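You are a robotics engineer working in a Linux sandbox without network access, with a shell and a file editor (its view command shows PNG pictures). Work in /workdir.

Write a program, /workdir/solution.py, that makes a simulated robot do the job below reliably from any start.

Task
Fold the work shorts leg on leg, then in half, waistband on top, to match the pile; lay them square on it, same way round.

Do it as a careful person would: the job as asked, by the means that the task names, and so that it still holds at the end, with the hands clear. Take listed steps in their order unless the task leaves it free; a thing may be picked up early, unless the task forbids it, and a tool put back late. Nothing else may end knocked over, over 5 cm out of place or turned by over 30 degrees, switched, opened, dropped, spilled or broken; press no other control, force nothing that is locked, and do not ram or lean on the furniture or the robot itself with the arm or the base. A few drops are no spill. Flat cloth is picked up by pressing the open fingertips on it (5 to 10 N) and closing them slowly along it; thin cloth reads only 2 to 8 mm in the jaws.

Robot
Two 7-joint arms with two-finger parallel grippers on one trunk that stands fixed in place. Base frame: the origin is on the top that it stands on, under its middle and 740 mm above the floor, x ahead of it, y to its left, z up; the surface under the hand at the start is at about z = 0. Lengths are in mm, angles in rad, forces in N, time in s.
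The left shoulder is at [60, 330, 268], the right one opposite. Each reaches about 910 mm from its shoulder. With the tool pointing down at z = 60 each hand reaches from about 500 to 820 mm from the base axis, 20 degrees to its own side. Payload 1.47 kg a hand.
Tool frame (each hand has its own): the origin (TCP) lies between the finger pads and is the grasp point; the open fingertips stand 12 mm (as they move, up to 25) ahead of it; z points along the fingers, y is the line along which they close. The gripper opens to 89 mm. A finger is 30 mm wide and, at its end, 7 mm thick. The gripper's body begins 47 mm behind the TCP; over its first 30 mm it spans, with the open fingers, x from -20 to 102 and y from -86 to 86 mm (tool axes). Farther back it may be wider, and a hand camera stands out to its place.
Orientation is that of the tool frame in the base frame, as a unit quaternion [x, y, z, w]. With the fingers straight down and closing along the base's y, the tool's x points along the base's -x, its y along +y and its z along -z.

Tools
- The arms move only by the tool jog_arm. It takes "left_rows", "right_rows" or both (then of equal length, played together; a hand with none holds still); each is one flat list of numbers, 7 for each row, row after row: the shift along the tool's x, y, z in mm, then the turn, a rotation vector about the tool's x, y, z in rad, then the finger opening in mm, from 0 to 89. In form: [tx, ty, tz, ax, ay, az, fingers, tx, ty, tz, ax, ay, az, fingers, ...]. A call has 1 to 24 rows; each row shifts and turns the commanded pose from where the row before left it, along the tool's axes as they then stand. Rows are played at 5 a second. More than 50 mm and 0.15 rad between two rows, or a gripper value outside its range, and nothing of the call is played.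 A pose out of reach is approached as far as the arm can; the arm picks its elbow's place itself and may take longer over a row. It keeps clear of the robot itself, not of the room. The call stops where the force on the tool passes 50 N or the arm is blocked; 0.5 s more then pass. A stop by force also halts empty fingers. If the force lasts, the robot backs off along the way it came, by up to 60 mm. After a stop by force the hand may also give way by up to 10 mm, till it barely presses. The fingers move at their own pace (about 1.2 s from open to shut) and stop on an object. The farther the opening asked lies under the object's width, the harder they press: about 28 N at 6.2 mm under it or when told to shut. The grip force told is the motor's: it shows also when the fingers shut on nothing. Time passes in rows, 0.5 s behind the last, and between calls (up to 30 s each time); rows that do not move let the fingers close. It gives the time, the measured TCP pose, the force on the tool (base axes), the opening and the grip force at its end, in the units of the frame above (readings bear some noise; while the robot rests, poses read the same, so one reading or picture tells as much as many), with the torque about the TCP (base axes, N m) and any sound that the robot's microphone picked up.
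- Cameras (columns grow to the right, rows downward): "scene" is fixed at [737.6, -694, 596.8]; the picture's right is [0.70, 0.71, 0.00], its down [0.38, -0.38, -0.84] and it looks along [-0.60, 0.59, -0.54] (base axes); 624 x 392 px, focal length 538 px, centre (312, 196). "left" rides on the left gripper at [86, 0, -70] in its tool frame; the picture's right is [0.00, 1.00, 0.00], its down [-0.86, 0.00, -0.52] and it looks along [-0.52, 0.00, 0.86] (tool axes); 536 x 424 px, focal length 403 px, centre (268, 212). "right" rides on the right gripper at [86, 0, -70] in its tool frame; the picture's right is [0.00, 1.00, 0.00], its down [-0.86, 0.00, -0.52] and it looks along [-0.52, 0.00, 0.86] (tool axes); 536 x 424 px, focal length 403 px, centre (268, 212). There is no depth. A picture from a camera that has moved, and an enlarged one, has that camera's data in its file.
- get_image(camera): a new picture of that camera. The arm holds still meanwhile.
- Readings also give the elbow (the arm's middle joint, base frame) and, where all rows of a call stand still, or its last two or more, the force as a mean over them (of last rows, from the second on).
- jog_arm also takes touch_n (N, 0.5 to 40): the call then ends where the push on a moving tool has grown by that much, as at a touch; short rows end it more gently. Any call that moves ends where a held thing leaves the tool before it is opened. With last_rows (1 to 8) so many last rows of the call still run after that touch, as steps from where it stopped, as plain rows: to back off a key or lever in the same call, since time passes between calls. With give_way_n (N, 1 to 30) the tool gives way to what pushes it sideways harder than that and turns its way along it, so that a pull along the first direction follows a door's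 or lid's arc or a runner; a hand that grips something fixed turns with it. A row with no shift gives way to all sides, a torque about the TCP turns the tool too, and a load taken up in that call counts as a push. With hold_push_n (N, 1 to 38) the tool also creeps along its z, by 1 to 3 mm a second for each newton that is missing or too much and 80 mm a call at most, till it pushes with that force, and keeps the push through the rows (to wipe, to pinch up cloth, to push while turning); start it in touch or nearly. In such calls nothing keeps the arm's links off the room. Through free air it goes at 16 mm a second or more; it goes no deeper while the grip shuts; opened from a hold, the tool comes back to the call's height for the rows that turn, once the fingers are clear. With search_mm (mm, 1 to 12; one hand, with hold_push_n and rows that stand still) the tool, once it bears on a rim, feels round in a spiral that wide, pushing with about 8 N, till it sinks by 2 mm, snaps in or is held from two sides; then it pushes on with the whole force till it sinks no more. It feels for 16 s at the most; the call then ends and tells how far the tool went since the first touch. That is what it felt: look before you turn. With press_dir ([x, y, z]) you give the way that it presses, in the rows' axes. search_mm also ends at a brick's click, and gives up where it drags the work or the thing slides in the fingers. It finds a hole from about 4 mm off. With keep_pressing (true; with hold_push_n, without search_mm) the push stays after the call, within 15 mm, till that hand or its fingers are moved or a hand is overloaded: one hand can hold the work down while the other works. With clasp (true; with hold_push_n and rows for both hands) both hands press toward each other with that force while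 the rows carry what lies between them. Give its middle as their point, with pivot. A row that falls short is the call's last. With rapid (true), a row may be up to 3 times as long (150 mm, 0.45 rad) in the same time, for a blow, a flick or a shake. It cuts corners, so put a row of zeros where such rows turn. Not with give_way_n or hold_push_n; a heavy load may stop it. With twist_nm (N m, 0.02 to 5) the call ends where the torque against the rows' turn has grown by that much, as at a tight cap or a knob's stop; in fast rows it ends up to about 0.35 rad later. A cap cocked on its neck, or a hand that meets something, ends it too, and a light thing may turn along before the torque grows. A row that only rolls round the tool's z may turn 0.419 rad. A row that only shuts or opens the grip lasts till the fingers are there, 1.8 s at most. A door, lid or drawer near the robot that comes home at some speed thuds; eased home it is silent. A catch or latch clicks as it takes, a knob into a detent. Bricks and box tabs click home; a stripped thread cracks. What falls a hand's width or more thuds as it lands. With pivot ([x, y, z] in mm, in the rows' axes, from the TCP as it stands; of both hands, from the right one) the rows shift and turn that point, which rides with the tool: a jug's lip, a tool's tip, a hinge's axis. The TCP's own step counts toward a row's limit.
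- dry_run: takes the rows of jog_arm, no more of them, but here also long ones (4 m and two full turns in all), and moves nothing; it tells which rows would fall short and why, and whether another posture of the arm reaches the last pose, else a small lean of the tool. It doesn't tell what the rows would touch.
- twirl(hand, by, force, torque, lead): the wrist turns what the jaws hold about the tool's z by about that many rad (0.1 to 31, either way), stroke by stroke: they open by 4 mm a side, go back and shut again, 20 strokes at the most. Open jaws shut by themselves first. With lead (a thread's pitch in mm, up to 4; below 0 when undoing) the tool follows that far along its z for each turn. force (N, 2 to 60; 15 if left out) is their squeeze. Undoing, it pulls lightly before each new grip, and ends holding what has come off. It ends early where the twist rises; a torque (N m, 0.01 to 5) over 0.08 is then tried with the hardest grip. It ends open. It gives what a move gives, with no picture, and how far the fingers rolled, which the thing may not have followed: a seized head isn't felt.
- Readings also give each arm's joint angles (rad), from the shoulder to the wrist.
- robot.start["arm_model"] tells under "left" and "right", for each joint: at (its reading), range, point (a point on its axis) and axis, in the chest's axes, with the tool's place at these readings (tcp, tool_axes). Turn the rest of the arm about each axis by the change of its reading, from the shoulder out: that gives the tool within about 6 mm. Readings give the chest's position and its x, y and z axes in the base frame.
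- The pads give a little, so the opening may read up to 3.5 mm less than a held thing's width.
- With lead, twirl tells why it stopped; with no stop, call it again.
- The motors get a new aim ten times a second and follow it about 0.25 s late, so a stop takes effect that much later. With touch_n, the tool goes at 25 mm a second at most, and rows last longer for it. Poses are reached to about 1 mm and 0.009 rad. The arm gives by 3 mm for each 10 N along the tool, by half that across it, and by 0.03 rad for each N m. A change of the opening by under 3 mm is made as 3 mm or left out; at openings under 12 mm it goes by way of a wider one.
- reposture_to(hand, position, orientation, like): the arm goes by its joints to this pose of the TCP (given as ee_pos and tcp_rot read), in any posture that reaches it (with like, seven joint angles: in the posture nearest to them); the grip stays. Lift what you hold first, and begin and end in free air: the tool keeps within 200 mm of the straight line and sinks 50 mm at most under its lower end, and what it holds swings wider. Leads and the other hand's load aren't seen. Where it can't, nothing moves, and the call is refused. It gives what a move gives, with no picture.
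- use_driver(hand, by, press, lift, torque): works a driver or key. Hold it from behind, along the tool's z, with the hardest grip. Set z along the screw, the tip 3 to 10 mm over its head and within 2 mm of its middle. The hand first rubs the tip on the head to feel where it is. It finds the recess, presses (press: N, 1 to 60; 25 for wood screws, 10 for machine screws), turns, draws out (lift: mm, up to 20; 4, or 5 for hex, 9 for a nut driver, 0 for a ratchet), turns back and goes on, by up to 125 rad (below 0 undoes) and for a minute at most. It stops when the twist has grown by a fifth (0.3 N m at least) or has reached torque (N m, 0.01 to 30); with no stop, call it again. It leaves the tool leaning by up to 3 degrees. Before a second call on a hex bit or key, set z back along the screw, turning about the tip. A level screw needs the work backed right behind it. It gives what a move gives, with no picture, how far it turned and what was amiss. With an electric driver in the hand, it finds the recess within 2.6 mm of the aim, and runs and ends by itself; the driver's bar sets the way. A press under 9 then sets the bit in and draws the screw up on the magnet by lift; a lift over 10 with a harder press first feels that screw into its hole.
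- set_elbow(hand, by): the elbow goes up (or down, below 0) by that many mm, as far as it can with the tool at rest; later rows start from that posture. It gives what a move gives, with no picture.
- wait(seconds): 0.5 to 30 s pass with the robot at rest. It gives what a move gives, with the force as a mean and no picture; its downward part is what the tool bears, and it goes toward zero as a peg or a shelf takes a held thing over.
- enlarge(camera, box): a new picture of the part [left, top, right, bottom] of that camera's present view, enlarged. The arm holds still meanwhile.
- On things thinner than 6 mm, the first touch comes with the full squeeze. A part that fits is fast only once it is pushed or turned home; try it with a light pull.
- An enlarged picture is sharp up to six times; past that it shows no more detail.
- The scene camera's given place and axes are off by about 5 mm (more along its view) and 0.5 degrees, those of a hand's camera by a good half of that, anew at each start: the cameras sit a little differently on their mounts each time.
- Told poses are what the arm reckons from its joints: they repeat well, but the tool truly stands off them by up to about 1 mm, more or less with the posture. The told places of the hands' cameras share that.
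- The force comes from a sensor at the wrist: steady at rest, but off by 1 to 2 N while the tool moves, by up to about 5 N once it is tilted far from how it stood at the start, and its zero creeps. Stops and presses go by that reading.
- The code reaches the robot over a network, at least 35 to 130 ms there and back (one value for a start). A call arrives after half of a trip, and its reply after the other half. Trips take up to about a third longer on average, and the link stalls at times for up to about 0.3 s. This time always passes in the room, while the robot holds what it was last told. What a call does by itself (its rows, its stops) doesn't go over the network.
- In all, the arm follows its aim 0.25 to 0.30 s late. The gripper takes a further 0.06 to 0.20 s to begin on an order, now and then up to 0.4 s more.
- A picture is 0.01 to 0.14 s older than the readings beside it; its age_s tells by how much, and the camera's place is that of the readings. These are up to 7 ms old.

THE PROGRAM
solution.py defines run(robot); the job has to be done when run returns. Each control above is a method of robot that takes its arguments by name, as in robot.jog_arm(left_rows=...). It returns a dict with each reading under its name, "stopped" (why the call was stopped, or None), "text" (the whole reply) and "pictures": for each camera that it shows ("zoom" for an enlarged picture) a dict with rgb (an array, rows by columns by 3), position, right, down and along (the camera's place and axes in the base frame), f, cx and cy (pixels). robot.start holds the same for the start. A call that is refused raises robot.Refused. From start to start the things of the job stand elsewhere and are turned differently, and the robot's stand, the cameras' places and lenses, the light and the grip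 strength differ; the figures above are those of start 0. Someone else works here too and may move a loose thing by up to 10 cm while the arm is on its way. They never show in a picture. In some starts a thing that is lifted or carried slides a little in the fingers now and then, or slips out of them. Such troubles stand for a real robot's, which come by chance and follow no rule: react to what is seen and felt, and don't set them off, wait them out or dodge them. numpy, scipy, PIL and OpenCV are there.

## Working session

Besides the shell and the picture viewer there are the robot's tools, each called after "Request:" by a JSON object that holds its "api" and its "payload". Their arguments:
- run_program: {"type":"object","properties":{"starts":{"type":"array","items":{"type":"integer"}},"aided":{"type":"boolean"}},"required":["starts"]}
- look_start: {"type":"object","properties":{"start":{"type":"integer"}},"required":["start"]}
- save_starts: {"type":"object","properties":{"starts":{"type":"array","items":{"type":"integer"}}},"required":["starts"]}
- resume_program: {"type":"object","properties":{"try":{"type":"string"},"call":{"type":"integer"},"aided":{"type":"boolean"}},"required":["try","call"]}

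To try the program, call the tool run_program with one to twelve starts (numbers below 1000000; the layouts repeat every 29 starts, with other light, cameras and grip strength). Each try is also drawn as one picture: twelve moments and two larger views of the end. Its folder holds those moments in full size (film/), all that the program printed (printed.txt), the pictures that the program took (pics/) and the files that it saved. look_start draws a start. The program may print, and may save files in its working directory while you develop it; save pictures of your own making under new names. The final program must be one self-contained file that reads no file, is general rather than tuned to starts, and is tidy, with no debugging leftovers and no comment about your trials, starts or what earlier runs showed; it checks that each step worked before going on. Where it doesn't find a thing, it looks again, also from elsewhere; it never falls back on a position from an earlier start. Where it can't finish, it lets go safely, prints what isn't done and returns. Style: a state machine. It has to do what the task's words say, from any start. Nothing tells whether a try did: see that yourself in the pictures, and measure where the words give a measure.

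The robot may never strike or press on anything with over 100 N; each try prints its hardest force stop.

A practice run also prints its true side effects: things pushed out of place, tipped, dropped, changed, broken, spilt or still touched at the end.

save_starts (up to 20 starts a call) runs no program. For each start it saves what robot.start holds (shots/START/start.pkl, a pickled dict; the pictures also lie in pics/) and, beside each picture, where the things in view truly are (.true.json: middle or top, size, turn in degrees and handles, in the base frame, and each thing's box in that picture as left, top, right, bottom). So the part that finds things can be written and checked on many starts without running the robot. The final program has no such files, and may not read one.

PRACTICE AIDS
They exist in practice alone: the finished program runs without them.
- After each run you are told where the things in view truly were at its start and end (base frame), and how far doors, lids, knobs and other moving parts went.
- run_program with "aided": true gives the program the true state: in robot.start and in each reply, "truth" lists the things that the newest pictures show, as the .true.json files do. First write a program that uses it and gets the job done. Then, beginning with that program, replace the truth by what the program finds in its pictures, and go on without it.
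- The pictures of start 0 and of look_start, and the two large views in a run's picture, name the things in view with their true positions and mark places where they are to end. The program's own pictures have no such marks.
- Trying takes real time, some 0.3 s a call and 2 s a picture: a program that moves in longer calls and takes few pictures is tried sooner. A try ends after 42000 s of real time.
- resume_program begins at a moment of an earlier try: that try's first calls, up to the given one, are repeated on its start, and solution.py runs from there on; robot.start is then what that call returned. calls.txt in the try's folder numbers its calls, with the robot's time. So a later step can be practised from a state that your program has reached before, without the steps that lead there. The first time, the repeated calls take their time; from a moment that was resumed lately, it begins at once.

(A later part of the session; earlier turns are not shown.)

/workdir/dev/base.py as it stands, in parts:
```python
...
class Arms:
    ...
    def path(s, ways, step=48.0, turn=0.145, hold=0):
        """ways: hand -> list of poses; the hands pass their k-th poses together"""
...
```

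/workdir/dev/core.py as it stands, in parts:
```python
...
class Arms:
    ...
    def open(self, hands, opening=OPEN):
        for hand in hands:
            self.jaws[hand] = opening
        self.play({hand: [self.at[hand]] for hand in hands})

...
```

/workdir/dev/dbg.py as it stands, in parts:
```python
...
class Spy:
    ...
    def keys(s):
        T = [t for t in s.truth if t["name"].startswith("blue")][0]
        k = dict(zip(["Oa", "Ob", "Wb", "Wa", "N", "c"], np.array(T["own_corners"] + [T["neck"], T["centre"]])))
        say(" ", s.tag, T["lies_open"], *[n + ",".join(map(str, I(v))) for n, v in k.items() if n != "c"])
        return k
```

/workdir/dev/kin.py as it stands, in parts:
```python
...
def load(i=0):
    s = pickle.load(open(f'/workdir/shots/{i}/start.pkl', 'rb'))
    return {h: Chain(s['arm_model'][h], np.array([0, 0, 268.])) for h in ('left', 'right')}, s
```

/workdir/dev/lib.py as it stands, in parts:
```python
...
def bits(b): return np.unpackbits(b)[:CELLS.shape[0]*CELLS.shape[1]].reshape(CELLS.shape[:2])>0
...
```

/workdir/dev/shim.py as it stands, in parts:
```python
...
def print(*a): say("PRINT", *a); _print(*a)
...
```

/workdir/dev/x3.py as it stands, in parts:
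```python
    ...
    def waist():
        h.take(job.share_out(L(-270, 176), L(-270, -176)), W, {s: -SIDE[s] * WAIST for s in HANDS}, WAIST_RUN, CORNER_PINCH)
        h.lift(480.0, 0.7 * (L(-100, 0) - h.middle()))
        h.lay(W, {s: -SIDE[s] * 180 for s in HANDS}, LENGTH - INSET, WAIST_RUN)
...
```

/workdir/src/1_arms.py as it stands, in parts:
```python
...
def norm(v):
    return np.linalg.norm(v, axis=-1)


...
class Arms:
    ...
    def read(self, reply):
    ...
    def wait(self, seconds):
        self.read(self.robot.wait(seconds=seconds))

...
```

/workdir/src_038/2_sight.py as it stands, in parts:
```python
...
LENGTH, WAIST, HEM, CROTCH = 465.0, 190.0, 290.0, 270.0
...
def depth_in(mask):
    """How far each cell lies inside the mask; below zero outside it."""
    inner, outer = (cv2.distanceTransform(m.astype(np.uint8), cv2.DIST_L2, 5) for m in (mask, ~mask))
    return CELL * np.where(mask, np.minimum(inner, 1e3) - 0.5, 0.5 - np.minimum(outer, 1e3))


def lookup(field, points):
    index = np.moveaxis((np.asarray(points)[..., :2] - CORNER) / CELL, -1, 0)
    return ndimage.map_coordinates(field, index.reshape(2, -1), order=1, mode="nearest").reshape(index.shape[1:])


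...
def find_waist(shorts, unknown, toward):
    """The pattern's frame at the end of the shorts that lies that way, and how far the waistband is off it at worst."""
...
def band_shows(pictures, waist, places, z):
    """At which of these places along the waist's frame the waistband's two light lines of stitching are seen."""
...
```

```bash
cd /workdir; ls runs | tail -30; ls dev | wc -l; cat dev/ulib.py; cat dev/mk.sh
```

```text
031_start37
032_start37
033_start29
034_start37
035_start37
036_start37
037_start36
037_start39
037_start42
037_start43
037_start48
037_start51
037_start53
037_start54
037_start55
037_start57
037_start58
037_start61
038_start290
038_start300
038_start301
038_start306
038_start307
038_start308
038_start310
038_start311
038_start313
038_start315
038_start316
038_start317
57
# helpers for unaided runs (pics/ only)
exec(open('/workdir/dev/lib.py').read())
import os
def pics(d):
    out=[]; tint={}
    for f in sorted(glob.glob(f'/workdir/runs/{d}/pics/*.png'),key=lambda f:int(os.path.basename(f).split('_')[0])):
        n,cam=os.path.basename(f)[:-4].split('_')[:2]
        if int(n)==0: continue
        p=json.load(open(f[:-3]+'json')); p.update({k:np.array(p[k],float) for k in ("position","right","down","along")})
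        p['rgb']=cv2.imread(f)[:,:,::-1].copy(); p['n']=int(n); p['cam']=cam
        p['tint']=tint[cam]=cloth_tint(p) or tint.get(cam,.43); out.append(p)
    return out
def first_site(P):
    blue=plan_view(P[:3],25.); wood=np.fmin.reduce([plan_view([p],0.) for p in P[:3]])<WOOD_BLUE
    table=hull(largest(ndimage.binary_opening(wood|(blue>CLOTH_BLUE),iterations=4)))
    return Site(table,find_pile((blue>CLOTH_BLUE)&table))
def close(P): return [p for p in P if p['along'][2]<-.7 and abs(p['position'][2]-CLOSE_VIEW)<15]
def groups(P):
    G=[]
    for p in P:
        if p['along'][2]>-.7: continue
        if G and p['n']-G[-1][-1]['n']<=4: G[-1].append(p)
        else: G.append([p])
    return G
def seen(S,g):
    j=Job.__new__(Job); j.site=S; blue=np.full(CELLS.shape[:2],np.nan); j.hidden=np.ones(CELLS.shape[:2],bool)
    for p in g:
        s=plan_view([p],6.); blue=np.where(j.hidden&~np.isnan(s),s,blue); j.cloth_in(blue)
    return j
_s=open('/workdir/src/2_sight.py').read(); exec(_s[_s.index('def band_shows'):_s.index('def waist_grips')].replace('np.max(contrast, 0) > 0.03','np.max(contrast,0)').replace('band_shows','band_c'))
#!/bin/bash
# mk.sh final | mk.sh dev/xN.py (defines DEV(job))
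cd /workdir
if [ "$1" = final ]; then cat src/[1-9]*.py > solution.py
else
 { cat src/[1-9]*.py; echo 'STATES = [n for n in "survey pick hang lay_by_hems lay_by_waist take_hems fold_legs halve smooth check recover".split() if hasattr(Job, n)]'; cat dev/shim.py "$1"; } > solution.py
fi
python3 -c "import solution" && wc -l solution.py
```

```bash
cd /workdir && ls runs/038_start290; head -c 1500 runs/038_start290/calls.txt; echo; cat runs/038_start290/printed.txt | head -40; ls runs/037_start36 | head; cat runs/038_start290/pics/$(ls runs/038_start290/pics | grep json | sed -n 10p)
```

```text
calls.txt
film
film.png
pics
printed.txt
solution.py
1 5.4 s jog_arm
2 6.6 s jog_arm
3 6.7 s get_image
4 6.7 s get_image
5 10.0 s jog_arm
6 10.0 s get_image
7 14.2 s jog_arm
8 15.4 s jog_arm
9 18.5 s jog_arm
10 28.1 s jog_arm
11 31.5 s jog_arm
12 36.1 s jog_arm
13 38.2 s wait
14 38.4 s get_image
15 40.8 s jog_arm
16 40.9 s get_image
17 42.1 s jog_arm
18 42.2 s get_image
19 44.9 s jog_arm
20 47.9 s jog_arm
21 51.5 s jog_arm
22 56.9 s jog_arm
23 58.7 s jog_arm
24 60.5 s jog_arm
25 65.9 s jog_arm
26 67.3 s jog_arm
27 69.3 s wait
28 69.4 s get_image
29 70.8 s jog_arm
30 70.8 s get_image
31 71.9 s jog_arm
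32 72.0 s get_image
33 75.2 s jog_arm
34 78.2 s jog_arm
35 83.8 s jog_arm
36 89.2 s jog_arm
37 91.0 s jog_arm
38 92.1 s jog_arm
39 97.5 s jog_arm
40 99.2 s jog_arm
41 101.2 s wait
42 101.3 s get_image
43 103.9 s jog_arm
44 104.0 s get_image
45 105.1 s jog_arm
46 105.2 s get_image
47 106.0 s jog_arm
48 106.1 s get_image
49 106.9 s jog_arm
50 107.0 s get_image
51 108.8 s jog_arm
52 108.8 s get_image
53 110.4 s jog_arm
54 110.5 s get_image
55 111.3 s jog_arm
56 111.3 s get_image
57 112.4 s wait
58 113.2 s jog_arm
59 117.2 s jog_arm
60 121.7 s jog_arm
61 123.7 s wait
62 123.8 s get_image
63 126.4 s jog_arm
64 126.4 s get_image
65 127.4 s jog_arm
66 127.5 s get_image
67 128.3 s jog_arm
68 128.4 s get_image
69 129.2 s jog_arm
70 129.2 s get_image
71 130.3 s jog_arm
72 130.3 s get_image
73 131.2 s jog_arm
74 131.2 s get_image
75 132.1 s jog_arm
76 132.1 s get_image
77 133.2 s wait
78 134.0 s jog_arm
79 138.4 s jog_arm
80 142.2 s jog_arm
8
hang: no low corner is seen
hang: no low corner is seen
hang: no low corner is seen
hang: no low corner is seen
halve: the legs don't lie on each other
lay_by_waist: a hand did not get to its place
fold_legs: the cloth left the left hand
hang: no low corner is seen
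hang: no low corner is seen
hang: the cloth left the left hand
lay_by_hems: it found no way there; nothing moved
hang: the cloth left the left hand
Done: the shorts lie folded on the pile.
calls.txt
film
film.png
log.pkl
pics
printed.txt
say.txt
solution.py
{"position": [455.5, -428.3, 248.0], "right": [-0.9733, -0.2298, -0.0021], "down": [-0.0017, -0.0018, 1.0], "along": [-0.2298, 0.9733, 0.0013], "f": 402.8, "cx": 268.0, "cy": 212.0, "age_s": 0.102}
```

```bash
cd /workdir && for d in runs/038_*; do echo "== $d"; cut -c1-70 $d/printed.txt | uniq -c; done; cat dev/shim.py; cat dev/xall.py; cat dev/sum.sh
```

```text
== runs/038_start290
      4 hang: no low corner is seen
      1 halve: the legs don't lie on each other
      1 lay_by_waist: a hand did not get to its place
      1 fold_legs: the cloth left the left hand
      2 hang: no low corner is seen
      1 hang: the cloth left the left hand
      1 lay_by_hems: it found no way there; nothing moved
      1 hang: the cloth left the left hand
      1 Done: the shorts lie folded on the pile.
== runs/038_start300
      1 Done: the shorts lie folded on the pile.
== runs/038_start301
      1 lay_by_waist: the cloth left the right hand
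      1 Done: the shorts lie folded on the pile.
== runs/038_start306
      1 Done: the shorts lie folded on the pile.
== runs/038_start307
      1 lay_by_waist: the cloth left the right hand
      1 check: the shorts stick out over the pile
      1 Done: the shorts lie folded on the pile.
== runs/038_start308
      1 hang: the cloth left the left hand
      1 Done: the shorts lie folded on the pile.
== runs/038_start310
      1 lay_by_waist: the cloth left the right hand
      1 check: the shorts stick out over the pile
      1 Done: the shorts lie folded on the pile.
== runs/038_start311
      1 Done: the shorts lie folded on the pile.
== runs/038_start313
      1 Done: the shorts lie folded on the pile.
== runs/038_start315
      1 halve: the legs don't lie on each other
      1 Done: the shorts lie folded on the pile.
== runs/038_start316
      1 hang: the cloth left the right hand
      2 halve: the legs don't lie on each other
      1 hang: the cloth left the right hand
      1 halve: the legs don't lie on each other
      1 Done: the shorts lie folded on the pile.
== runs/038_start317
      1 Done: the shorts lie folded on the pile.


# ================= development shim
import pickle, time, traceback
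T0 = time.time()
LOG = []
def say(*a):
    with open("say.txt", "a") as f: f.write(" ".join(map(str, a)) + "\n")
def I(v): return np.round(np.asarray(v, float)).astype(int).tolist()
def S(v): return ",".join(map(str, I(v)))
class Spy:
    def __init__(s, r): s.r = r; s.start = r.start; s.Refused = r.Refused; s.tag = ""; s.truth = r.start.get("truth"); s.n = 0; s.last = r.start; s.fmax = 0
    def __getattr__(s, name):
        f = getattr(s.r, name)
        def call(**kw):
            s.n += 1
            r = f(**kw)
            if "left_ee_pos" in r:
                for h in HANDS:
                    a, b = s.last[h + "_width"], r[h + "_width"]
                    if a < 20 and b < a - 1.3: say(f"   ~{h[0]} #{s.n} w{a}>{b} z{r[h+'_ee_pos'][2]:.0f}")
                s.last = r
            if r.get("truth"): s.truth = r["truth"]
            if name == "reposture_to": say(" ! reposture", kw["hand"], s.n, np.round(r[kw["hand"] + "_joint angles"], 1).tolist())
            if name == "jog_arm":
                for h in HANDS:
                    q = r[h + "_joint angles"]; wound = abs(q[0] + SIDE[h] * bearing(h, r[h + "_ee_pos"])) > 1.4
                    if wound and not s.__dict__.get("w" + h): say(" ! wound", h, s.n, S(r[h + "_ee_pos"]), np.round(q, 1).tolist())
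                    s.__dict__["w" + h] = wound
            if name in ("get_image", "enlarge"):
                p = list(r["pictures"].values())[0]
                t = [x for x in r.get("truth") or [] if x["name"].startswith("blue")]
                LOG.append(dict(tag=s.tag, pic=p, truth=t[0] if t else None, all=r.get("truth"), call=s.n))
                pickle.dump(LOG, open("log.pkl", "wb"))
            elif name == "jog_arm":
                if r["stopped"] and "touch_n" not in kw: say(" ! stop", s.tag, s.n, r["stopped"][:110])
                if "out of reach" in r["text"]: say(" ! short", s.tag, s.n, [l for l in r["text"].split("\n") if "out of reach" in l][0].replace("hand out of reach, approached as far as the arm can", "")[:120], *[S(r[h + "_ee_pos"]) for h in HANDS])
            return r
        return call
    def show(s, tag):
        L = s.last
        say(f"{tag} #{s.n} t{L['clock']:.0f}", *[f"{h[0]}{S(L[h+'_ee_pos'])} w{L[h+'_width']} F{norm(np.array(L[h+'_wrist_force'])):.0f}" for h in HANDS if L[h+'_width'] < 30])
    def keys(s):
        T = [t for t in s.truth or [] if t["name"].startswith("blue")]
        if not T or "own_corners" not in T[0]: return {}
        return dict(zip(["Oa", "Ob", "Wb", "Wa", "N"], np.array(T[0]["own_corners"] + [T[0]["neck"]])))
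    def near(s, p):
        k = s.keys(); p = np.asarray(p)
        return " ".join(f"{n}:{d}" for d, n in sorted((int(norm(v[:len(p)] - p)), n) for n, v in k.items())[:2])
def hook(cls, name, before=None, after=None):
    f = getattr(cls, name)
    def g(self, *a, **k):
        if before: before(self, *a, **k)
        r = f(self, *a, **k)
        if after: after(self, r, *a, **k)
        return r
    g.__name__ = name
    setattr(cls, name, g)
def state_hook(name):
    def b(j): j.robot.tag = name; j.robot.show(name.upper())
    hook(Job, name, b)
for n in STATES: state_hook(n)
_print = print
def print(*a): say("PRINT", *a); _print(*a)
def note(**k): LOG[-1].setdefault("notes", {}).update(k); pickle.dump(LOG, open("log.pkl", "wb"))
def scene(h, tag):
    old = h.robot.tag; h.robot.tag = tag; h.robot.get_image(camera="scene"); h.robot.tag = old
hook(Hands, "pinch", lambda h, g, *a, **k: say("  pinch", *[f"{n[0]}{S(p)} {h.robot.near(p)}" for n, p in g.items()]), lambda h, *a, **k: h.robot.show("  shut"))
hook(Hands, "find_low_corner", None, lambda h, r, holder, *a: say("  corner", None if r is None else f"{S(r)} {h.robot.near(r)} L{norm(h.at[holder][:3]-r):.0f}", "held", h.robot.near(h.at[holder][:3])))
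hook(Hands, "grab", None, lambda h, *a: h.robot.show("  grab"))
hook(Hands, "tighten", None, lambda h, *a: say(f"  taut {norm(h.span()):.0f} T{h.tension():.1f}"))
hook(Hands, "lay", lambda h, lane, *a, **k: say(f"  lay {S(lane.origin)} {np.degrees(lane.turn):.0f}"))
hook(Hands, "let_go", lambda h: h.robot.show("  laid"))
def seen(j, *a):
    T = [t for t in j.robot.truth or [] if t["name"].startswith("blue")]
    say("  seen", T and T[0].get("lies_open"), *[n + S(v) for n, v in j.robot.keys().items()])
    note(shorts=np.packbits(j.shorts), unknown=np.packbits(j.unknown), lane=(j.lane.origin, j.lane.turn), pile=(j.site.pile.origin, j.site.pile.turn))
hook(Job, "view", None, seen)
hook(Job, "survey", None, lambda j, r: note(table=np.packbits(j.site.table > 0), pile=(j.site.pile.origin, j.site.pile.turn)))
def run(robot):
    job = Job(Spy(robot))
    try: DEV(job)
    except Exception: say(traceback.format_exc()[-900:])
    job.robot.show("END"); say(f"real {time.time()-T0:.0f}")
class Late(Exception): pass
def guard(j):
    if j.robot.last["clock"] - j.robot.start["clock"] > LIMIT: raise Late()
LIMIT = 600
for n in ("survey", "pick", "hang", "take_hems"): hook(Job, n, guard)
def DEV(job):
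    JOB.append(job)
    try: job.run()
    except Late: say("LATE")
hook(Hands, "let_go", lambda h: scene(h, "down"))
def held(h, *a):
    if h.robot.tag in ("fold_legs", "halve", "lay_by_waist"):
        old = h.robot.tag; h.robot.tag = "held"
        for c in ("scene",) + (HANDS if old != "lay_by_waist" else ()): h.robot.get_image(camera=c)
        h.robot.tag = old
hook(Hands, "tighten", None, held)
def spy(name, show):
    f = globals()[name]
    def g(*a, **k):
        r = f(*a, **k); say("  " + name, show(r)); return r
    globals()[name] = g
spy("find_waist", lambda r: f"{r[1]:.0f}")
spy("find_slit", lambda r: f"c{r[0,2]:.0f} h{r[-1,2]:.0f} w{r[-min(8,len(r)),1]:.0f}" if len(r) else "-")
spy("find_legs", lambda r: (note(legs=(r[0].origin, r[0].turn)), f"{r[1]:.0f} O{r[2]:.0f}")[1])
spy("band_shows", lambda r: "".join("01"[int(v)] for v in r))
def top(j, *a):
    scene(j.hands, "pat"); T = [t for t in j.robot.truth or [] if t["name"].startswith("blue")]
    if T: say("  top", T[0]["top_z"])
hook(Job, "check", top)
def fin(j, r):
    note(pile=(j.site.pile.origin, j.site.pile.turn))
    p = dict(LOG[-1]["pic"]); p.update({k: np.array(p[k], float) for k in ("position", "right", "down", "along")})
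    u = project(p, raised(j.site.pile([-30, 330, 330, -30], [-30, -30, 300, 300]), 45.0)); c = u.mean(0); w = max(np.ptp(u[:, 0]), np.ptp(u[:, 1]) * 536 / 424) / 2
    hand = min(HANDS, key=lambda h: norm(j.hands.at[h][:3] - p["position"])); j.robot.tag = "zoom"
    j.robot.enlarge(camera=hand, box=[int(max(c[0] - w, 0)), int(max(c[1] - w * 424 / 536, 0)), int(min(c[0] + w, 535)), int(min(c[1] + w * 424 / 536, 423))])
    say("  final", *[n + S([*j.site.pile.local(v), v[2]]) for n, v in j.robot.keys().items()])
def looked(h, r, *a):
    if h.robot.tag == "check": fin(JOB[0], r)
hook(Hands, "look", None, looked)
JOB = []
for d in runs/$1_*; do echo "== ${d#runs/}"; python3 - $d <<'P'
import sys,re
o=''
for l in open(sys.argv[1]+'/say.txt'):
    l=l.strip()
    if re.match(r'(! wound|! reposture|real|laid|grab)',l) or 'held thing left' in l: continue
    if re.match(r'[A-Z_]{3,} #',l): o+=('\n' if l[:3] in('LAY','FOL','HAL','SUR','END') else ' ')+' '.join(l.split()[:3]); continue
    if l.startswith('seen'): l=' '.join(l.split()[:2])
    if l.startswith('shut'): l='w'+'/'.join(re.findall(r' w([\d.]+)',l))
    if l.startswith('corner'): l='c '+' '.join(l.split()[2:3]+l.split()[4:5])
    if l.startswith('pinch'): l='p '+' '.join(re.findall(r'[lr]-?\d+,-?\d+ \w+:\d+',l))
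    o+='; '+l.replace('find_','')[:130]
print(o.strip())
P
done
```

```bash
cd /workdir && python3 - <<'P'
import glob,re,collections
for d in sorted(glob.glob('runs/0[23]*')):
    try: t=open(d+'/say.txt').read()
    except: continue
    w=[float(x) for x in re.findall(r'[w>](\d+\.\d+)',t)]
    w=sorted(x for x in w if x<2.6)
    if w: print(d[5:],w)
P
python3 - <<'P'
import pickle,glob
r=[]
for f in sorted(glob.glob('/workdir/shots/*/start.pkl')):
    s=pickle.load(open(f,'rb')); r.append((s['left_width'],s['right_width']))
print(sorted(r))
print(s['text'][:1500]); print(s.keys())
P
```

```text
020_start11 [2.4, 2.4, 2.4]
020_start17 [0.0, 0.0, 0.0, 0.0, 1.9, 1.9]
020_start2 [2.0, 2.0, 2.0]
020_start23 [0.0, 0.0, 0.0, 0.0, 1.8, 1.8, 1.8]
020_start27 [1.6, 1.6, 1.6, 2.3, 2.3, 2.3]
020_start8 [0.0, 0.0, 1.6, 1.6, 1.6, 2.4]
025_start31 [0.0, 0.8, 0.8, 1.2, 1.6, 1.6, 1.6, 1.6, 2.4, 2.4, 2.4, 2.4, 2.4, 2.4, 2.4]
025_start32 [0.0, 0.0, 0.0, 0.3, 0.3, 1.9, 1.9]
025_start34 [0.0, 0.3, 2.0, 2.0, 2.0, 2.0, 2.0, 2.0, 2.0]
025_start35 [0.0, 0.0, 0.0, 0.0, 1.6, 1.6, 1.6, 1.6, 1.6, 1.6, 1.6, 2.0, 2.0, 2.0, 2.0, 2.0, 2.0, 2.0, 2.0, 2.0, 2.4, 2.4, 2.4]
025_start44 [2.0, 2.0, 2.0, 2.3, 2.3, 2.3, 2.3, 2.3]
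026_start29 [2.3, 2.3, 2.3, 2.3]
026_start33 [0.0, 0.0, 1.6, 1.6, 2.0, 2.4]
026_start44 [2.0, 2.0, 2.0, 2.0, 2.0, 2.3, 2.3, 2.3, 2.3, 2.3, 2.3]
028_start29 [1.6, 1.6, 1.6, 2.3, 2.3, 2.3, 2.3]
028_start31 [2.4]
028_start35 [2.4, 2.4, 2.4]
028_start37 [1.7, 1.7, 1.7]
036_start37 [1.7, 2.0, 2.0]
037_start39 [0.0, 0.0, 0.0, 1.6, 1.6, 2.1, 2.1, 2.1, 2.1, 2.1, 2.3, 2.3, 2.3, 2.3, 2.3, 2.3, 2.3, 2.3, 2.3, 2.3, 2.3, 2.3, 2.3, 2.3, 2.3, 2.3, 2.3, 2.3, 2.3]
037_start42 [2.4, 2.4, 2.4, 2.4, 2.4]
037_start54 [0.0, 0.0, 1.9, 1.9, 2.5]
037_start55 [0.0, 2.4, 2.4, 2.4, 2.4, 2.4, 2.4]
037_start57 [1.5, 1.5, 1.5]
037_start58 [2.4, 2.4, 2.4, 2.4, 2.4]
037_start61 [1.2, 1.2, 1.2]
[(88.7, 88.7), (88.7, 88.7), (88.7, 88.7), (88.7, 88.7), (88.7, 88.7), (88.8, 88.8), (88.8, 88.8), (88.8, 88.8), (88.8, 88.8), (88.8, 88.8), (88.8, 88.8), (88.8, 88.8), (88.8, 88.8), (88.8, 88.8), (88.8, 88.8), (88.8, 88.8), (88.8, 88.8), (88.8, 88.8), (88.8, 88.8), (88.8, 88.8), (88.9, 88.9), (88.9, 88.9), (88.9, 88.9), (88.9, 88.9), (88.9, 88.9), (88.9, 88.9), (88.9, 88.9), (88.9, 88.9), (88.9, 88.9)]
clock: 0.0
left_ee_pos: [500.7, -18.5, 298.3]
left_tcp_rot: [-0.001, 1.0, 0.0, 0.0]
left_wrist_force: [0.0, 0.0, 0.0]
left_wrist_torque: [0.0, 0.0, 0.0]
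left_width: 88.8
left_gripper_force: 0.1
left_joint angles: [0.363, 0.311, 0.374, 1.464, -0.113, 1.388, -2.398]
left_elbow: [179.9, 264.0, 532.0]
right_ee_pos: [430.8, -474.3, 265.3]
right_tcp_rot: [0.001, 1.0, 0.0, 0.0]
right_wrist_force: [0.0, 0.0, 0.0]
right_wrist_torque: [0.0, 0.0, 0.0]
right_width: 88.8
right_gripper_force: 0.0
right_joint angles: [-1.316, -0.405, 0.82, 2.194, 0.309, 1.246, 2.505]
right_elbow: [76.2, -240.0, 551.1]
chest position: [-0.1, -0.1, 268.1]
chest axes: [[1.0, 0.0, 0.0], [0.0, 1.0, 0.0], [0.0, 0.0, 1.0]]
dict_keys(['stopped', 'text', 'clock', 'left_ee_pos', 'left_tcp_rot', 'left_wrist_force', 'left_wrist_torque', 'left_width', 'left_gripper_force', 'left_joint angles', 'left_elbow', 'right_ee_pos', 'right_tcp_rot', 'right_wrist_force', 'right_wrist_torque', 'right_width', 'right_gripper_force', 'right_joint angles', 'right_elbow', 'chest position', 'chest axes', 'pictures', 'arm_model'])
```

```bash
cd /workdir && cat > solution.py <<'P'
def run(robot):
    z=[0,0,0,0,0,0,0]
    s=robot.start
    r=robot.jog_arm(left_rows=z,right_rows=z)
    r2=robot.wait(seconds=1)
    print(s["left_width"],s["right_width"],r["left_width"],r["right_width"],r2["left_width"],r2["right_width"], s["left_wrist_force"], s["right_wrist_force"])
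P
```

```text
(no output)
```

Request:
{"api": "run_program", "payload": {"starts": [290,316,307,310,301,308]}}

```text
start 290: the program ran to its end; ended at 4 s after 2 calls; force stops 0; side effects: none; picture: runs/039_start290/film.png
truly, at the start (base frame, mm): blue work shorts middle [318.0, -344.0, 27.0], its own corners (two of the hem, then the upper outer ends) [[272.0, -307.0, 2.0], [283.0, -432.0, 1.0], [278.0, -374.0, 13.0], [229.0, -346.0, 1.0]], the middle of its top edge [298.0, -485.0, 34.0], 24% lying open; folded work shorts middle [227.0, 42.0, 24.0], turned 89.0 degrees; folded work shorts middle [247.0, 43.0, 8.0], turned 87.0 degrees
truly, at the end (base frame, mm): blue work shorts middle [318.0, -344.0, 27.0], its own corners (two of the hem, then the upper outer ends) [[272.0, -307.0, 2.0], [283.0, -432.0, 1.0], [278.0, -374.0, 13.0], [229.0, -346.0, 1.0]], the middle of its top edge [298.0, -485.0, 34.0], 24% lying open; folded work shorts middle [227.0, 42.0, 24.0], turned 89.0 degrees; folded work shorts middle [247.0, 43.0, 8.0], turned 87.0 degrees
88.8 88.8 0.0 0.0 0.0 0.0 [0.0, 0.0, 0.0] [0.0, 0.0, 0.0]

start 316: the program ran to its end; ended at 4 s after 2 calls; force stops 0; side effects: none; picture: runs/039_start316/film.png
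truly, at the start (base frame, mm): blue work shorts middle [382.0, -359.0, 27.0], its own corners (two of the hem, then the upper outer ends) [[356.0, -308.0, 1.0], [316.0, -426.0, 1.0], [334.0, -371.0, 13.0], [300.0, -326.0, 1.0]], the middle of its top edge [308.0, -481.0, 33.0], 24% lying open; folded work shorts middle [255.0, 54.0, 24.0], turned 78.0 degrees; folded work shorts middle [268.0, 42.0, 8.0], turned 75.0 degrees
truly, at the end (base frame, mm): blue work shorts middle [382.0, -359.0, 27.0], its own corners (two of the hem, then the upper outer ends) [[356.0, -308.0, 1.0], [316.0, -426.0, 1.0], [334.0, -371.0, 13.0], [300.0, -326.0, 1.0]], the middle of its top edge [308.0, -481.0, 33.0], 24% lying open; folded work shorts middle [255.0, 54.0, 24.0], turned 78.0 degrees; folded work shorts middle [268.0, 42.0, 8.0], turned 75.0 degrees
89.0 89.0 0.0 0.0 0.0 0.0 [0.0, 0.0, 0.0] [0.0, 0.0, 0.0]

start 307: the program ran to its end; ended at 4 s after 2 calls; force stops 0; side effects: none; picture: runs/039_start307/film.png
truly, at the start (base frame, mm): blue work shorts middle [288.0, -98.0, 27.0], its own corners (two of the hem, then the upper outer ends) [[255.0, -51.0, 2.0], [230.0, -172.0, 1.0], [241.0, -116.0, 13.0], [202.0, -75.0, 1.0]], the middle of its top edge [230.0, -228.0, 34.0], 24% lying open; folded work shorts middle [317.0, 421.0, 24.0], turned 91.0 degrees; folded work shorts middle [336.0, 423.0, 8.0], turned 88.0 degrees
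truly, at the end (base frame, mm): blue work shorts middle [288.0, -98.0, 27.0], its own corners (two of the hem, then the upper outer ends) [[255.0, -51.0, 2.0], [230.0, -172.0, 1.0], [241.0, -116.0, 13.0], [202.0, -75.0, 1.0]], the middle of its top edge [230.0, -228.0, 34.0], 24% lying open; folded work shorts middle [317.0, 421.0, 24.0], turned 91.0 degrees; folded work shorts middle [336.0, 423.0, 8.0], turned 88.0 degrees
88.8 88.8 0.0 0.0 0.0 0.0 [0.0, 0.0, 0.0] [0.0, 0.0, 0.0]

start 310: the program ran to its end; ended at 4 s after 2 calls; force stops 0; side effects: none; picture: runs/039_start310/film.png
truly, at the start (base frame, mm): blue work shorts middle [350.0, -166.0, 27.0], its own corners (two of the hem, then the upper outer ends) [[321.0, -115.0, 2.0], [285.0, -234.0, 1.0], [301.0, -179.0, 13.0], [266.0, -134.0, 1.0]], the middle of its top edge [278.0, -289.0, 33.0], 24% lying open; folded work shorts middle [286.0, 250.0, 24.0], turned 89.0 degrees; folded work shorts middle [306.0, 250.0, 8.0], turned 86.0 degrees
truly, at the end (base frame, mm): blue work shorts middle [350.0, -166.0, 27.0], its own corners (two of the hem, then the upper outer ends) [[321.0, -115.0, 2.0], [285.0, -234.0, 1.0], [301.0, -179.0, 13.0], [266.0, -134.0, 1.0]], the middle of its top edge [278.0, -289.0, 33.0], 24% lying open; folded work shorts middle [286.0, 250.0, 24.0], turned 89.0 degrees; folded work shorts middle [306.0, 250.0, 8.0], turned 86.0 degrees
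88.7 88.7 0.0 0.0 0.0 0.0 [0.0, 0.0, 0.0] [0.0, 0.0, 0.0]

start 301: the program ran to its end; ended at 4 s after 2 calls; force stops 0; side effects: none; picture: runs/039_start301/film.png
truly, at the start (base frame, mm): blue work shorts middle [318.0, -52.0, 27.0], its own corners (two of the hem, then the upper outer ends) [[274.0, -16.0, 2.0], [283.0, -140.0, 1.0], [278.0, -83.0, 13.0], [230.0, -54.0, 1.0]], the middle of its top edge [297.0, -193.0, 34.0], 24% lying open; folded work shorts middle [321.0, 357.0, 24.0], turned 73.0 degrees; folded work shorts middle [331.0, 342.0, 8.0], turned 70.0 degrees
truly, at the end (base frame, mm): blue work shorts middle [318.0, -52.0, 27.0], its own corners (two of the hem, then the upper outer ends) [[274.0, -16.0, 2.0], [283.0, -140.0, 1.0], [278.0, -83.0, 13.0], [230.0, -54.0, 1.0]], the middle of its top edge [297.0, -193.0, 34.0], 24% lying open; folded work shorts middle [321.0, 357.0, 24.0], turned 73.0 degrees; folded work shorts middle [331.0, 342.0, 8.0], turned 70.0 degrees
88.7 88.7 0.0 0.0 0.0 0.0 [0.0, 0.0, 0.0] [0.0, 0.0, 0.0]

start 308: the program ran to its end; ended at 4 s after 2 calls; force stops 0; side effects: none; picture: runs/039_start308/film.png
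truly, at the start (base frame, mm): blue work shorts middle [385.0, -166.0, 27.0], its own corners (two of the hem, then the upper outer ends) [[337.0, -134.0, 1.0], [359.0, -257.0, 1.0], [348.0, -200.0, 13.0], [297.0, -177.0, 1.0]], the middle of its top edge [379.0, -308.0, 34.0], 24% lying open; folded work shorts middle [307.0, 305.0, 24.0], turned 109.0 degrees; folded work shorts middle [329.0, 300.0, 8.0], turned 106.0 degrees
truly, at the end (base frame, mm): blue work shorts middle [385.0, -166.0, 27.0], its own corners (two of the hem, then the upper outer ends) [[337.0, -134.0, 1.0], [359.0, -257.0, 1.0], [348.0, -200.0, 13.0], [297.0, -177.0, 1.0]], the middle of its top edge [379.0, -308.0, 34.0], 24% lying open; folded work shorts middle [307.0, 305.0, 24.0], turned 109.0 degrees; folded work shorts middle [329.0, 300.0, 8.0], turned 106.0 degrees
88.9 88.9 0.0 0.0 0.0 0.0 [0.0, 0.0, 0.0] [0.0, 0.0, 0.0]
```

```bash
cd /workdir && cat > solution.py <<'P'
def run(robot):
    s=robot.start
    r=robot.wait(seconds=1)
    for h in ("left","right"):
        print(h, r[h+"_ee_pos"], r[h+"_width"], r[h+"_wrist_force"], r[h+"_gripper_force"])
    for c in ("scene","left","right"): robot.get_image(camera=c)
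P
```

```text
(no output)
```

Request:
{"api": "resume_program", "payload": {"try": "038_start290", "call": 41}}

```text
start 290: the program ran to its end; ended at 103 s after 4 calls; force stops 0; side effects: none; picture: runs/040_start290/film.png
truly, at the start (base frame, mm): blue work shorts middle [318.0, -344.0, 27.0], its own corners (two of the hem, then the upper outer ends) [[272.0, -307.0, 2.0], [283.0, -432.0, 1.0], [278.0, -374.0, 13.0], [229.0, -346.0, 1.0]], the middle of its top edge [298.0, -485.0, 34.0], 24% lying open; folded work shorts middle [227.0, 42.0, 24.0], turned 89.0 degrees; folded work shorts middle [247.0, 43.0, 8.0], turned 87.0 degrees
truly, at the end (base frame, mm): blue work shorts middle [375.0, -99.0, 40.0], its own corners (two of the hem, then the upper outer ends) [[448.0, -6.0, 1.0], [346.0, 77.0, 43.0], [348.0, -7.0, 51.0], [383.0, -34.0, 40.0]], the middle of its top edge [483.0, -101.0, 28.0], 19% lying open; folded work shorts middle [227.0, 42.0, 24.0], turned 89.0 degrees; folded work shorts middle [247.0, 43.0, 8.0], turned 87.0 degrees
left [431.8, 286.7, 287.4] 88.8 [0.2, -0.3, 1.3] 0.0
right [339.3, -41.6, 879.5] 0.4 [0.5, 1.1, 1.7] 0.1
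```

```bash
cd /workdir && cat > solution.py <<'P'
def run(robot):
    s=robot.start
    print(s["stopped"], [l for l in s["text"].split("\n") if ":" not in l[:22]])
    r=robot.wait(seconds=1)
    for q in (s,r):
      for h in ("left","right"):
        print(h, q[h+"_ee_pos"], q[h+"_width"], q[h+"_wrist_force"], q[h+"_gripper_force"])
    for c in ("scene","left","right"): robot.get_image(camera=c)
P
```

```text
(no output)
```

Request:
{"api": "resume_program", "payload": {"try": "038_start290", "call": 35}}

```text
start 290: the program ran to its end; ended at 86 s after 4 calls; force stops 0; side effects: work shorts is still touched; picture: runs/041_start290/film.png
truly, at the start (base frame, mm): blue work shorts middle [318.0, -344.0, 27.0], its own corners (two of the hem, then the upper outer ends) [[272.0, -307.0, 2.0], [283.0, -432.0, 1.0], [278.0, -374.0, 13.0], [229.0, -346.0, 1.0]], the middle of its top edge [298.0, -485.0, 34.0], 24% lying open; folded work shorts middle [227.0, 42.0, 24.0], turned 89.0 degrees; folded work shorts middle [247.0, 43.0, 8.0], turned 87.0 degrees
truly, at the end (base frame, mm): blue work shorts middle [330.0, 51.0, 625.0], its own corners (two of the hem, then the upper outer ends) [[348.0, -1.0, 908.0], [368.0, -43.0, 861.0], [281.0, 13.0, 413.0], [316.0, 22.0, 452.0]], the middle of its top edge [376.0, 139.0, 372.0], 9% lying open; folded work shorts middle [227.0, 42.0, 24.0], turned 89.0 degrees; folded work shorts middle [247.0, 43.0, 8.0], turned 87.0 degrees
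None ["right joints allow a turn about the tool's z of: [1.571, -4.363]"]
left [340.5, 3.4, 880.7] 4.0 [0.8, 0.2, -0.5] 20.0
right [335.3, 102.2, 378.1] 2.0 [0.2, 0.3, 1.1] 2.3
left [340.5, 3.4, 880.8] 4.0 [0.7, 0.2, -0.5] 20.0
right [335.3, 102.2, 378.1] 2.0 [0.3, 0.3, 1.0] 2.7
```

```bash
cd /workdir && cp src_038/* src/ 2>/dev/null; dev/mk.sh final; ls -t dev | head -8; cat dev/$(ls -t dev | grep py$ | head -1); cat dev/lib.py; cat dev/sub.py
```

```text
1263 solution.py
a.png
t1.py
ulib.py
useq.py
ufin.py
x3.py
t2.py
xall.py
exec(open('/workdir/dev/ulib.py').read())
P=pics('038_start290'); V=[p for p in P if p['along'][2]>-.7]
ims=[]
for p in V:
    if p['n'] in (38,41,83,106) or 457<p['n']<543 and p['n']%3==0 or 144<=p['n']<=175 and p['n']%3==0:
        im=bgr(p); e=hanging_end(p)
        if e: dot(im,p,p['position']+400*e[0],r=6)
        im=cv2.resize(im,None,fx=.5,fy=.5,interpolation=cv2.INTER_AREA)[::-1,::-1].copy()
        text(im,f"{p['n']} {p['cam']} z{p['position'][2]:.0f}"); ims.append(im)
print(lowest_corner(V[5],V[3:5]),lowest_corner(V[2],V[:2]))
for f in ('01_66s','02_104s','03_168s','07_858s','08_1070s'): ims.append(cv2.resize(cv2.imread(f'/workdir/runs/038_start290/film/{f}.png'),(268,168),interpolation=cv2.INTER_AREA))
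mont(ims,6)
import sys,pickle,time,glob,json
exec(''.join(open(f).read() for f in sorted(glob.glob('/workdir/src/[1-9]*.py'))))
def load(d):
    L=pickle.load(open(f'/workdir/runs/{d}/log.pkl','rb'))
    for it in L:
        for k in ("position","right","down","along"): it['pic'][k]=np.array(it['pic'][k],float)
    tint={}
    for it in L:
        p=it['pic']; key=(p['rgb'].shape,round(p['f'],2)); tint[key]=cloth_tint(p) or tint.get(key,.45); p['tint']=tint[key]
    return L
def keys(it):
    t=it['truth']
    return dict(zip(["Oa","Ob","Wb","Wa","N"],np.array(t["own_corners"]+[t["neck"]]))) if t else {}
def near(it,p): return " ".join(f"{n}:{d}" for d,n in sorted((int(norm(v[:len(p)]-p)),n) for n,v in keys(it).items())[:2])
def bits(b): return np.unpackbits(b)[:CELLS.shape[0]*CELLS.shape[1]].reshape(CELLS.shape[:2])>0
def mont(ims,cols,path='/workdir/dev/a.png'):
    H=max(i.shape[0] for i in ims);W=max(i.shape[1] for i in ims)
    ims=[cv2.copyMakeBorder(i,0,H-i.shape[0],0,W-i.shape[1],0) for i in ims]
    while len(ims)%cols: ims.append(np.zeros_like(ims[0]))
    cv2.imwrite(path,np.vstack([np.hstack(ims[k:k+cols]) for k in range(0,len(ims),cols)]))
def bgr(p): return p['rgb'][:,:,2::-1].copy()
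def dot(im,p,x,col=(0,0,255),r=3): cv2.circle(im,tuple(int(round(v)) for v in project(p,x)),r,col,-1)
def line(im,p,X,col=(0,255,0)): cv2.polylines(im,[np.round(project(p,X)*8).astype(np.int32)],True,col,1,cv2.LINE_AA,3)
def text(im,t,y=14): cv2.putText(im,t,(3,y),0,0.45,(0,255,255),1)
def rect(p,F,xr,yr,z=8.,res=1.,gain=1.6,marks={}):
    g=np.stack(np.meshgrid(np.arange(*xr,res),np.arange(yr[1],yr[0],-res)),-1)
    px=project(p,raised(F(g[...,0],g[...,1]),z)).astype(np.float32)
    im=np.clip(cv2.remap(bgr(p),px[...,0],px[...,1],cv2.INTER_CUBIC)*gain,0,255).astype(np.uint8)
    to=lambda X:np.stack([(F.local(X)[...,0]-xr[0])/res,(yr[1]-F.local(X)[...,1])/res],-1)
    for n,v in marks.items():
        u=tuple(int(a) for a in to(np.asarray(v,float))); cv2.circle(im,u,3,(0,0,255),-1); cv2.putText(im,n,u,0,.5,(0,255,0),1)
    for k in range(0,2000,int(50/res)): cv2.line(im,(k,0),(k,8),(0,0,255)); cv2.line(im,(0,k),(8,k),(0,0,255))
    return im,to
def poly(im,to,X,col=(0,255,0)): cv2.polylines(im,[np.round(to(X)*8).astype(np.int32)],True,col,1,cv2.LINE_AA,3)
def sub(path, pairs):
    s=open(path).read()
    for a,b in pairs:
        assert s.count(a)==1,(path,a,s.count(a))
        s=s.replace(a,b)
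    open(path,'w').write(s)
```

```bash
cd /workdir && cat dev/useq.py dev/ufin.py; cat > dev/t1.py <<'P'
exec(open('/workdir/dev/ulib.py').read())
def ww(shorts,unknown,waist,down=42.):
    out=np.arange(-260.,261.); pts=waist(out,down+0*out)
    return int((lookup(depth_in(shorts),pts)>0).sum()), int((lookup(depth_in(unknown),pts)[abs(out)<WAIST+12]>0).sum())
for d in sorted(glob.glob('/workdir/runs/037_*')+glob.glob('/workdir/runs/028_*')):
    d=os.path.basename(d); L=load(d); o=[]
    for i,it in enumerate(L):
        n=it.get('notes',{})
        if it['tag']=='lay_by_hems' and 'shorts' in n:
            sh,un=bits(n['shorts']),bits(n['unknown'])
            w,off=find_waist(sh,un,n['lane'][1]+np.pi)
            ps=[x['pic'] for x in L[max(0,i-2):i+1] if x['tag']=='lay_by_hems']
            b=band_shows(ps,w,(-150.,-100.,0.,100.,150.),10.)
            k=keys(it)
            o.append(f"#{it['call']} off{off:.0f} b{''.join('01'[int(v)] for v in b)} w{ww(sh,un,w)} WW{norm(k['Wa']-k['Wb']):.0f}")
    print(d[5:],' | '.join(o))
P
python3 dev/t1.py
```

```text
exec(open('/workdir/dev/ulib.py').read())
ims=[]
for d in sys.argv[1:]:
    P=[p for p in pics(d) if p['along'][2]<-.7]; G=[]
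    for p in P:
        if G and p['n']-G[-1][-1]['n']<=4: G[-1].append(p)
        else: G.append([p])
    for g in G[1:]:
        F=Frame((0,0),-QUARTER); im=None
        for p in g[::-1] if abs(g[0]['position'][2]-560)<20 else g:
            q=dict(p); q['rgb']=p['rgb']*~np.isnan(blueness(p))[...,None]
            a,_=rect(q,F,(-560,720),(20,740),res=5.,gain=1.5)
            im=a if im is None else np.where(cv2.erode((im.sum(-1)>0).astype(np.uint8),np.ones((3,3)))[...,None]>0,im,a)
        text(im,f"{d[9:]} #{g[0]['n']}"); ims.append(im)
mont(ims,6)
exec(open('/workdir/dev/ulib.py').read())
ims=[]
for d in sys.argv[1:]:
    P=pics(d); S=first_site(P); C=close(P)
    F=find_pile(plan_view([C[-2]],28.)>CLOTH_BLUE,S.pile(*PILE_MIDDLE))
    print(d,'pile',np.round(S.pile(*PILE_MIDDLE)),round(np.degrees(S.pile.turn)),'->',None if F is None else (np.round(F(*PILE_MIDDLE)).tolist(),round(np.degrees(F.turn))))
    F=F or S.pile; B=Frame(F(*PILE_MIDDLE),F.turn+.017)
    im,to=rect(C[-1],B,(-200,200),(-180,180),z=45,res=1.,gain=1.6); poly(im,to,B([-158.5,158.5,158.5,-158.5],[-139,-139,139,139])); text(im,d); ims.append(im)
mont(ims,4)
tart29 #53 offinf b00010 w(189, 133) WW148 | #107 off16 b00000 w(433, 0) WW362 | #129 off30 b00000 w(439, 0) WW368 | #186 off8 b11111 w(386, 0) WW376
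tart31 #57 offinf b00000 w(161, 237) WW180 | #110 off11 b10101 w(379, 0) WW369
tart33 #55 off8 b11111 w(315, 57) WW363
tart35 #61 off8 b11111 w(377, 0) WW375
tart37 #63 off7 b11111 w(380, 0) WW379
tart41 #51 off8 b11111 w(380, 0) WW377
tart36 #53 off7 b11111 w(383, 0) WW381
tart39 #52 off10 b11111 w(373, 0) WW371 | #95 offinf b00000 w(158, 93) WW331 | #152 off21 b11110 w(338, 60) WW357 | #173 off35 b01111 w(355, 0) WW368 | #195 off37 b01110 w(338, 13) WW367 | #256 off19 b11110 w(390, 0) WW373 | #278 off19 b11111 w(264, 94) WW373
tart42 #57 off6 b11111 w(391, 0) WW384
tart43 #55 off16 b11111 w(352, 22) WW369
tart48 #59 off6 b11111 w(379, 0) WW376 | #194 off26 b11101 w(393, 0) WW336 | #215 off12 b11111 w(385, 0) WW372
tart51 #73 off7 b11111 w(374, 0) WW380
tart53 #53 off6 b11111 w(380, 0) WW377
tart54 #53 off3 b11111 w(388, 0) WW385 | #183 off7 b11111 w(381, 0) WW377 | #289 off8 b10100 w(419, 0) WW382
tart55 #53 off28 b11110 w(404, 0) WW363 | #77 off16 b11110 w(416, 0) WW343 | #99 off15 b11110 w(400, 0) WW315 | #161 off6 b11111 w(382, 0) WW375 | #202 off6 b11110 w(397, 0) WW384 | #251 off5 b11111 w(395, 0) WW383
tart57 #53 off9 b11111 w(373, 0) WW378
tart58 #51 off6 b11111 w(381, 0) WW378
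tart61 #53 off6 b11111 w(379, 0) WW376
```

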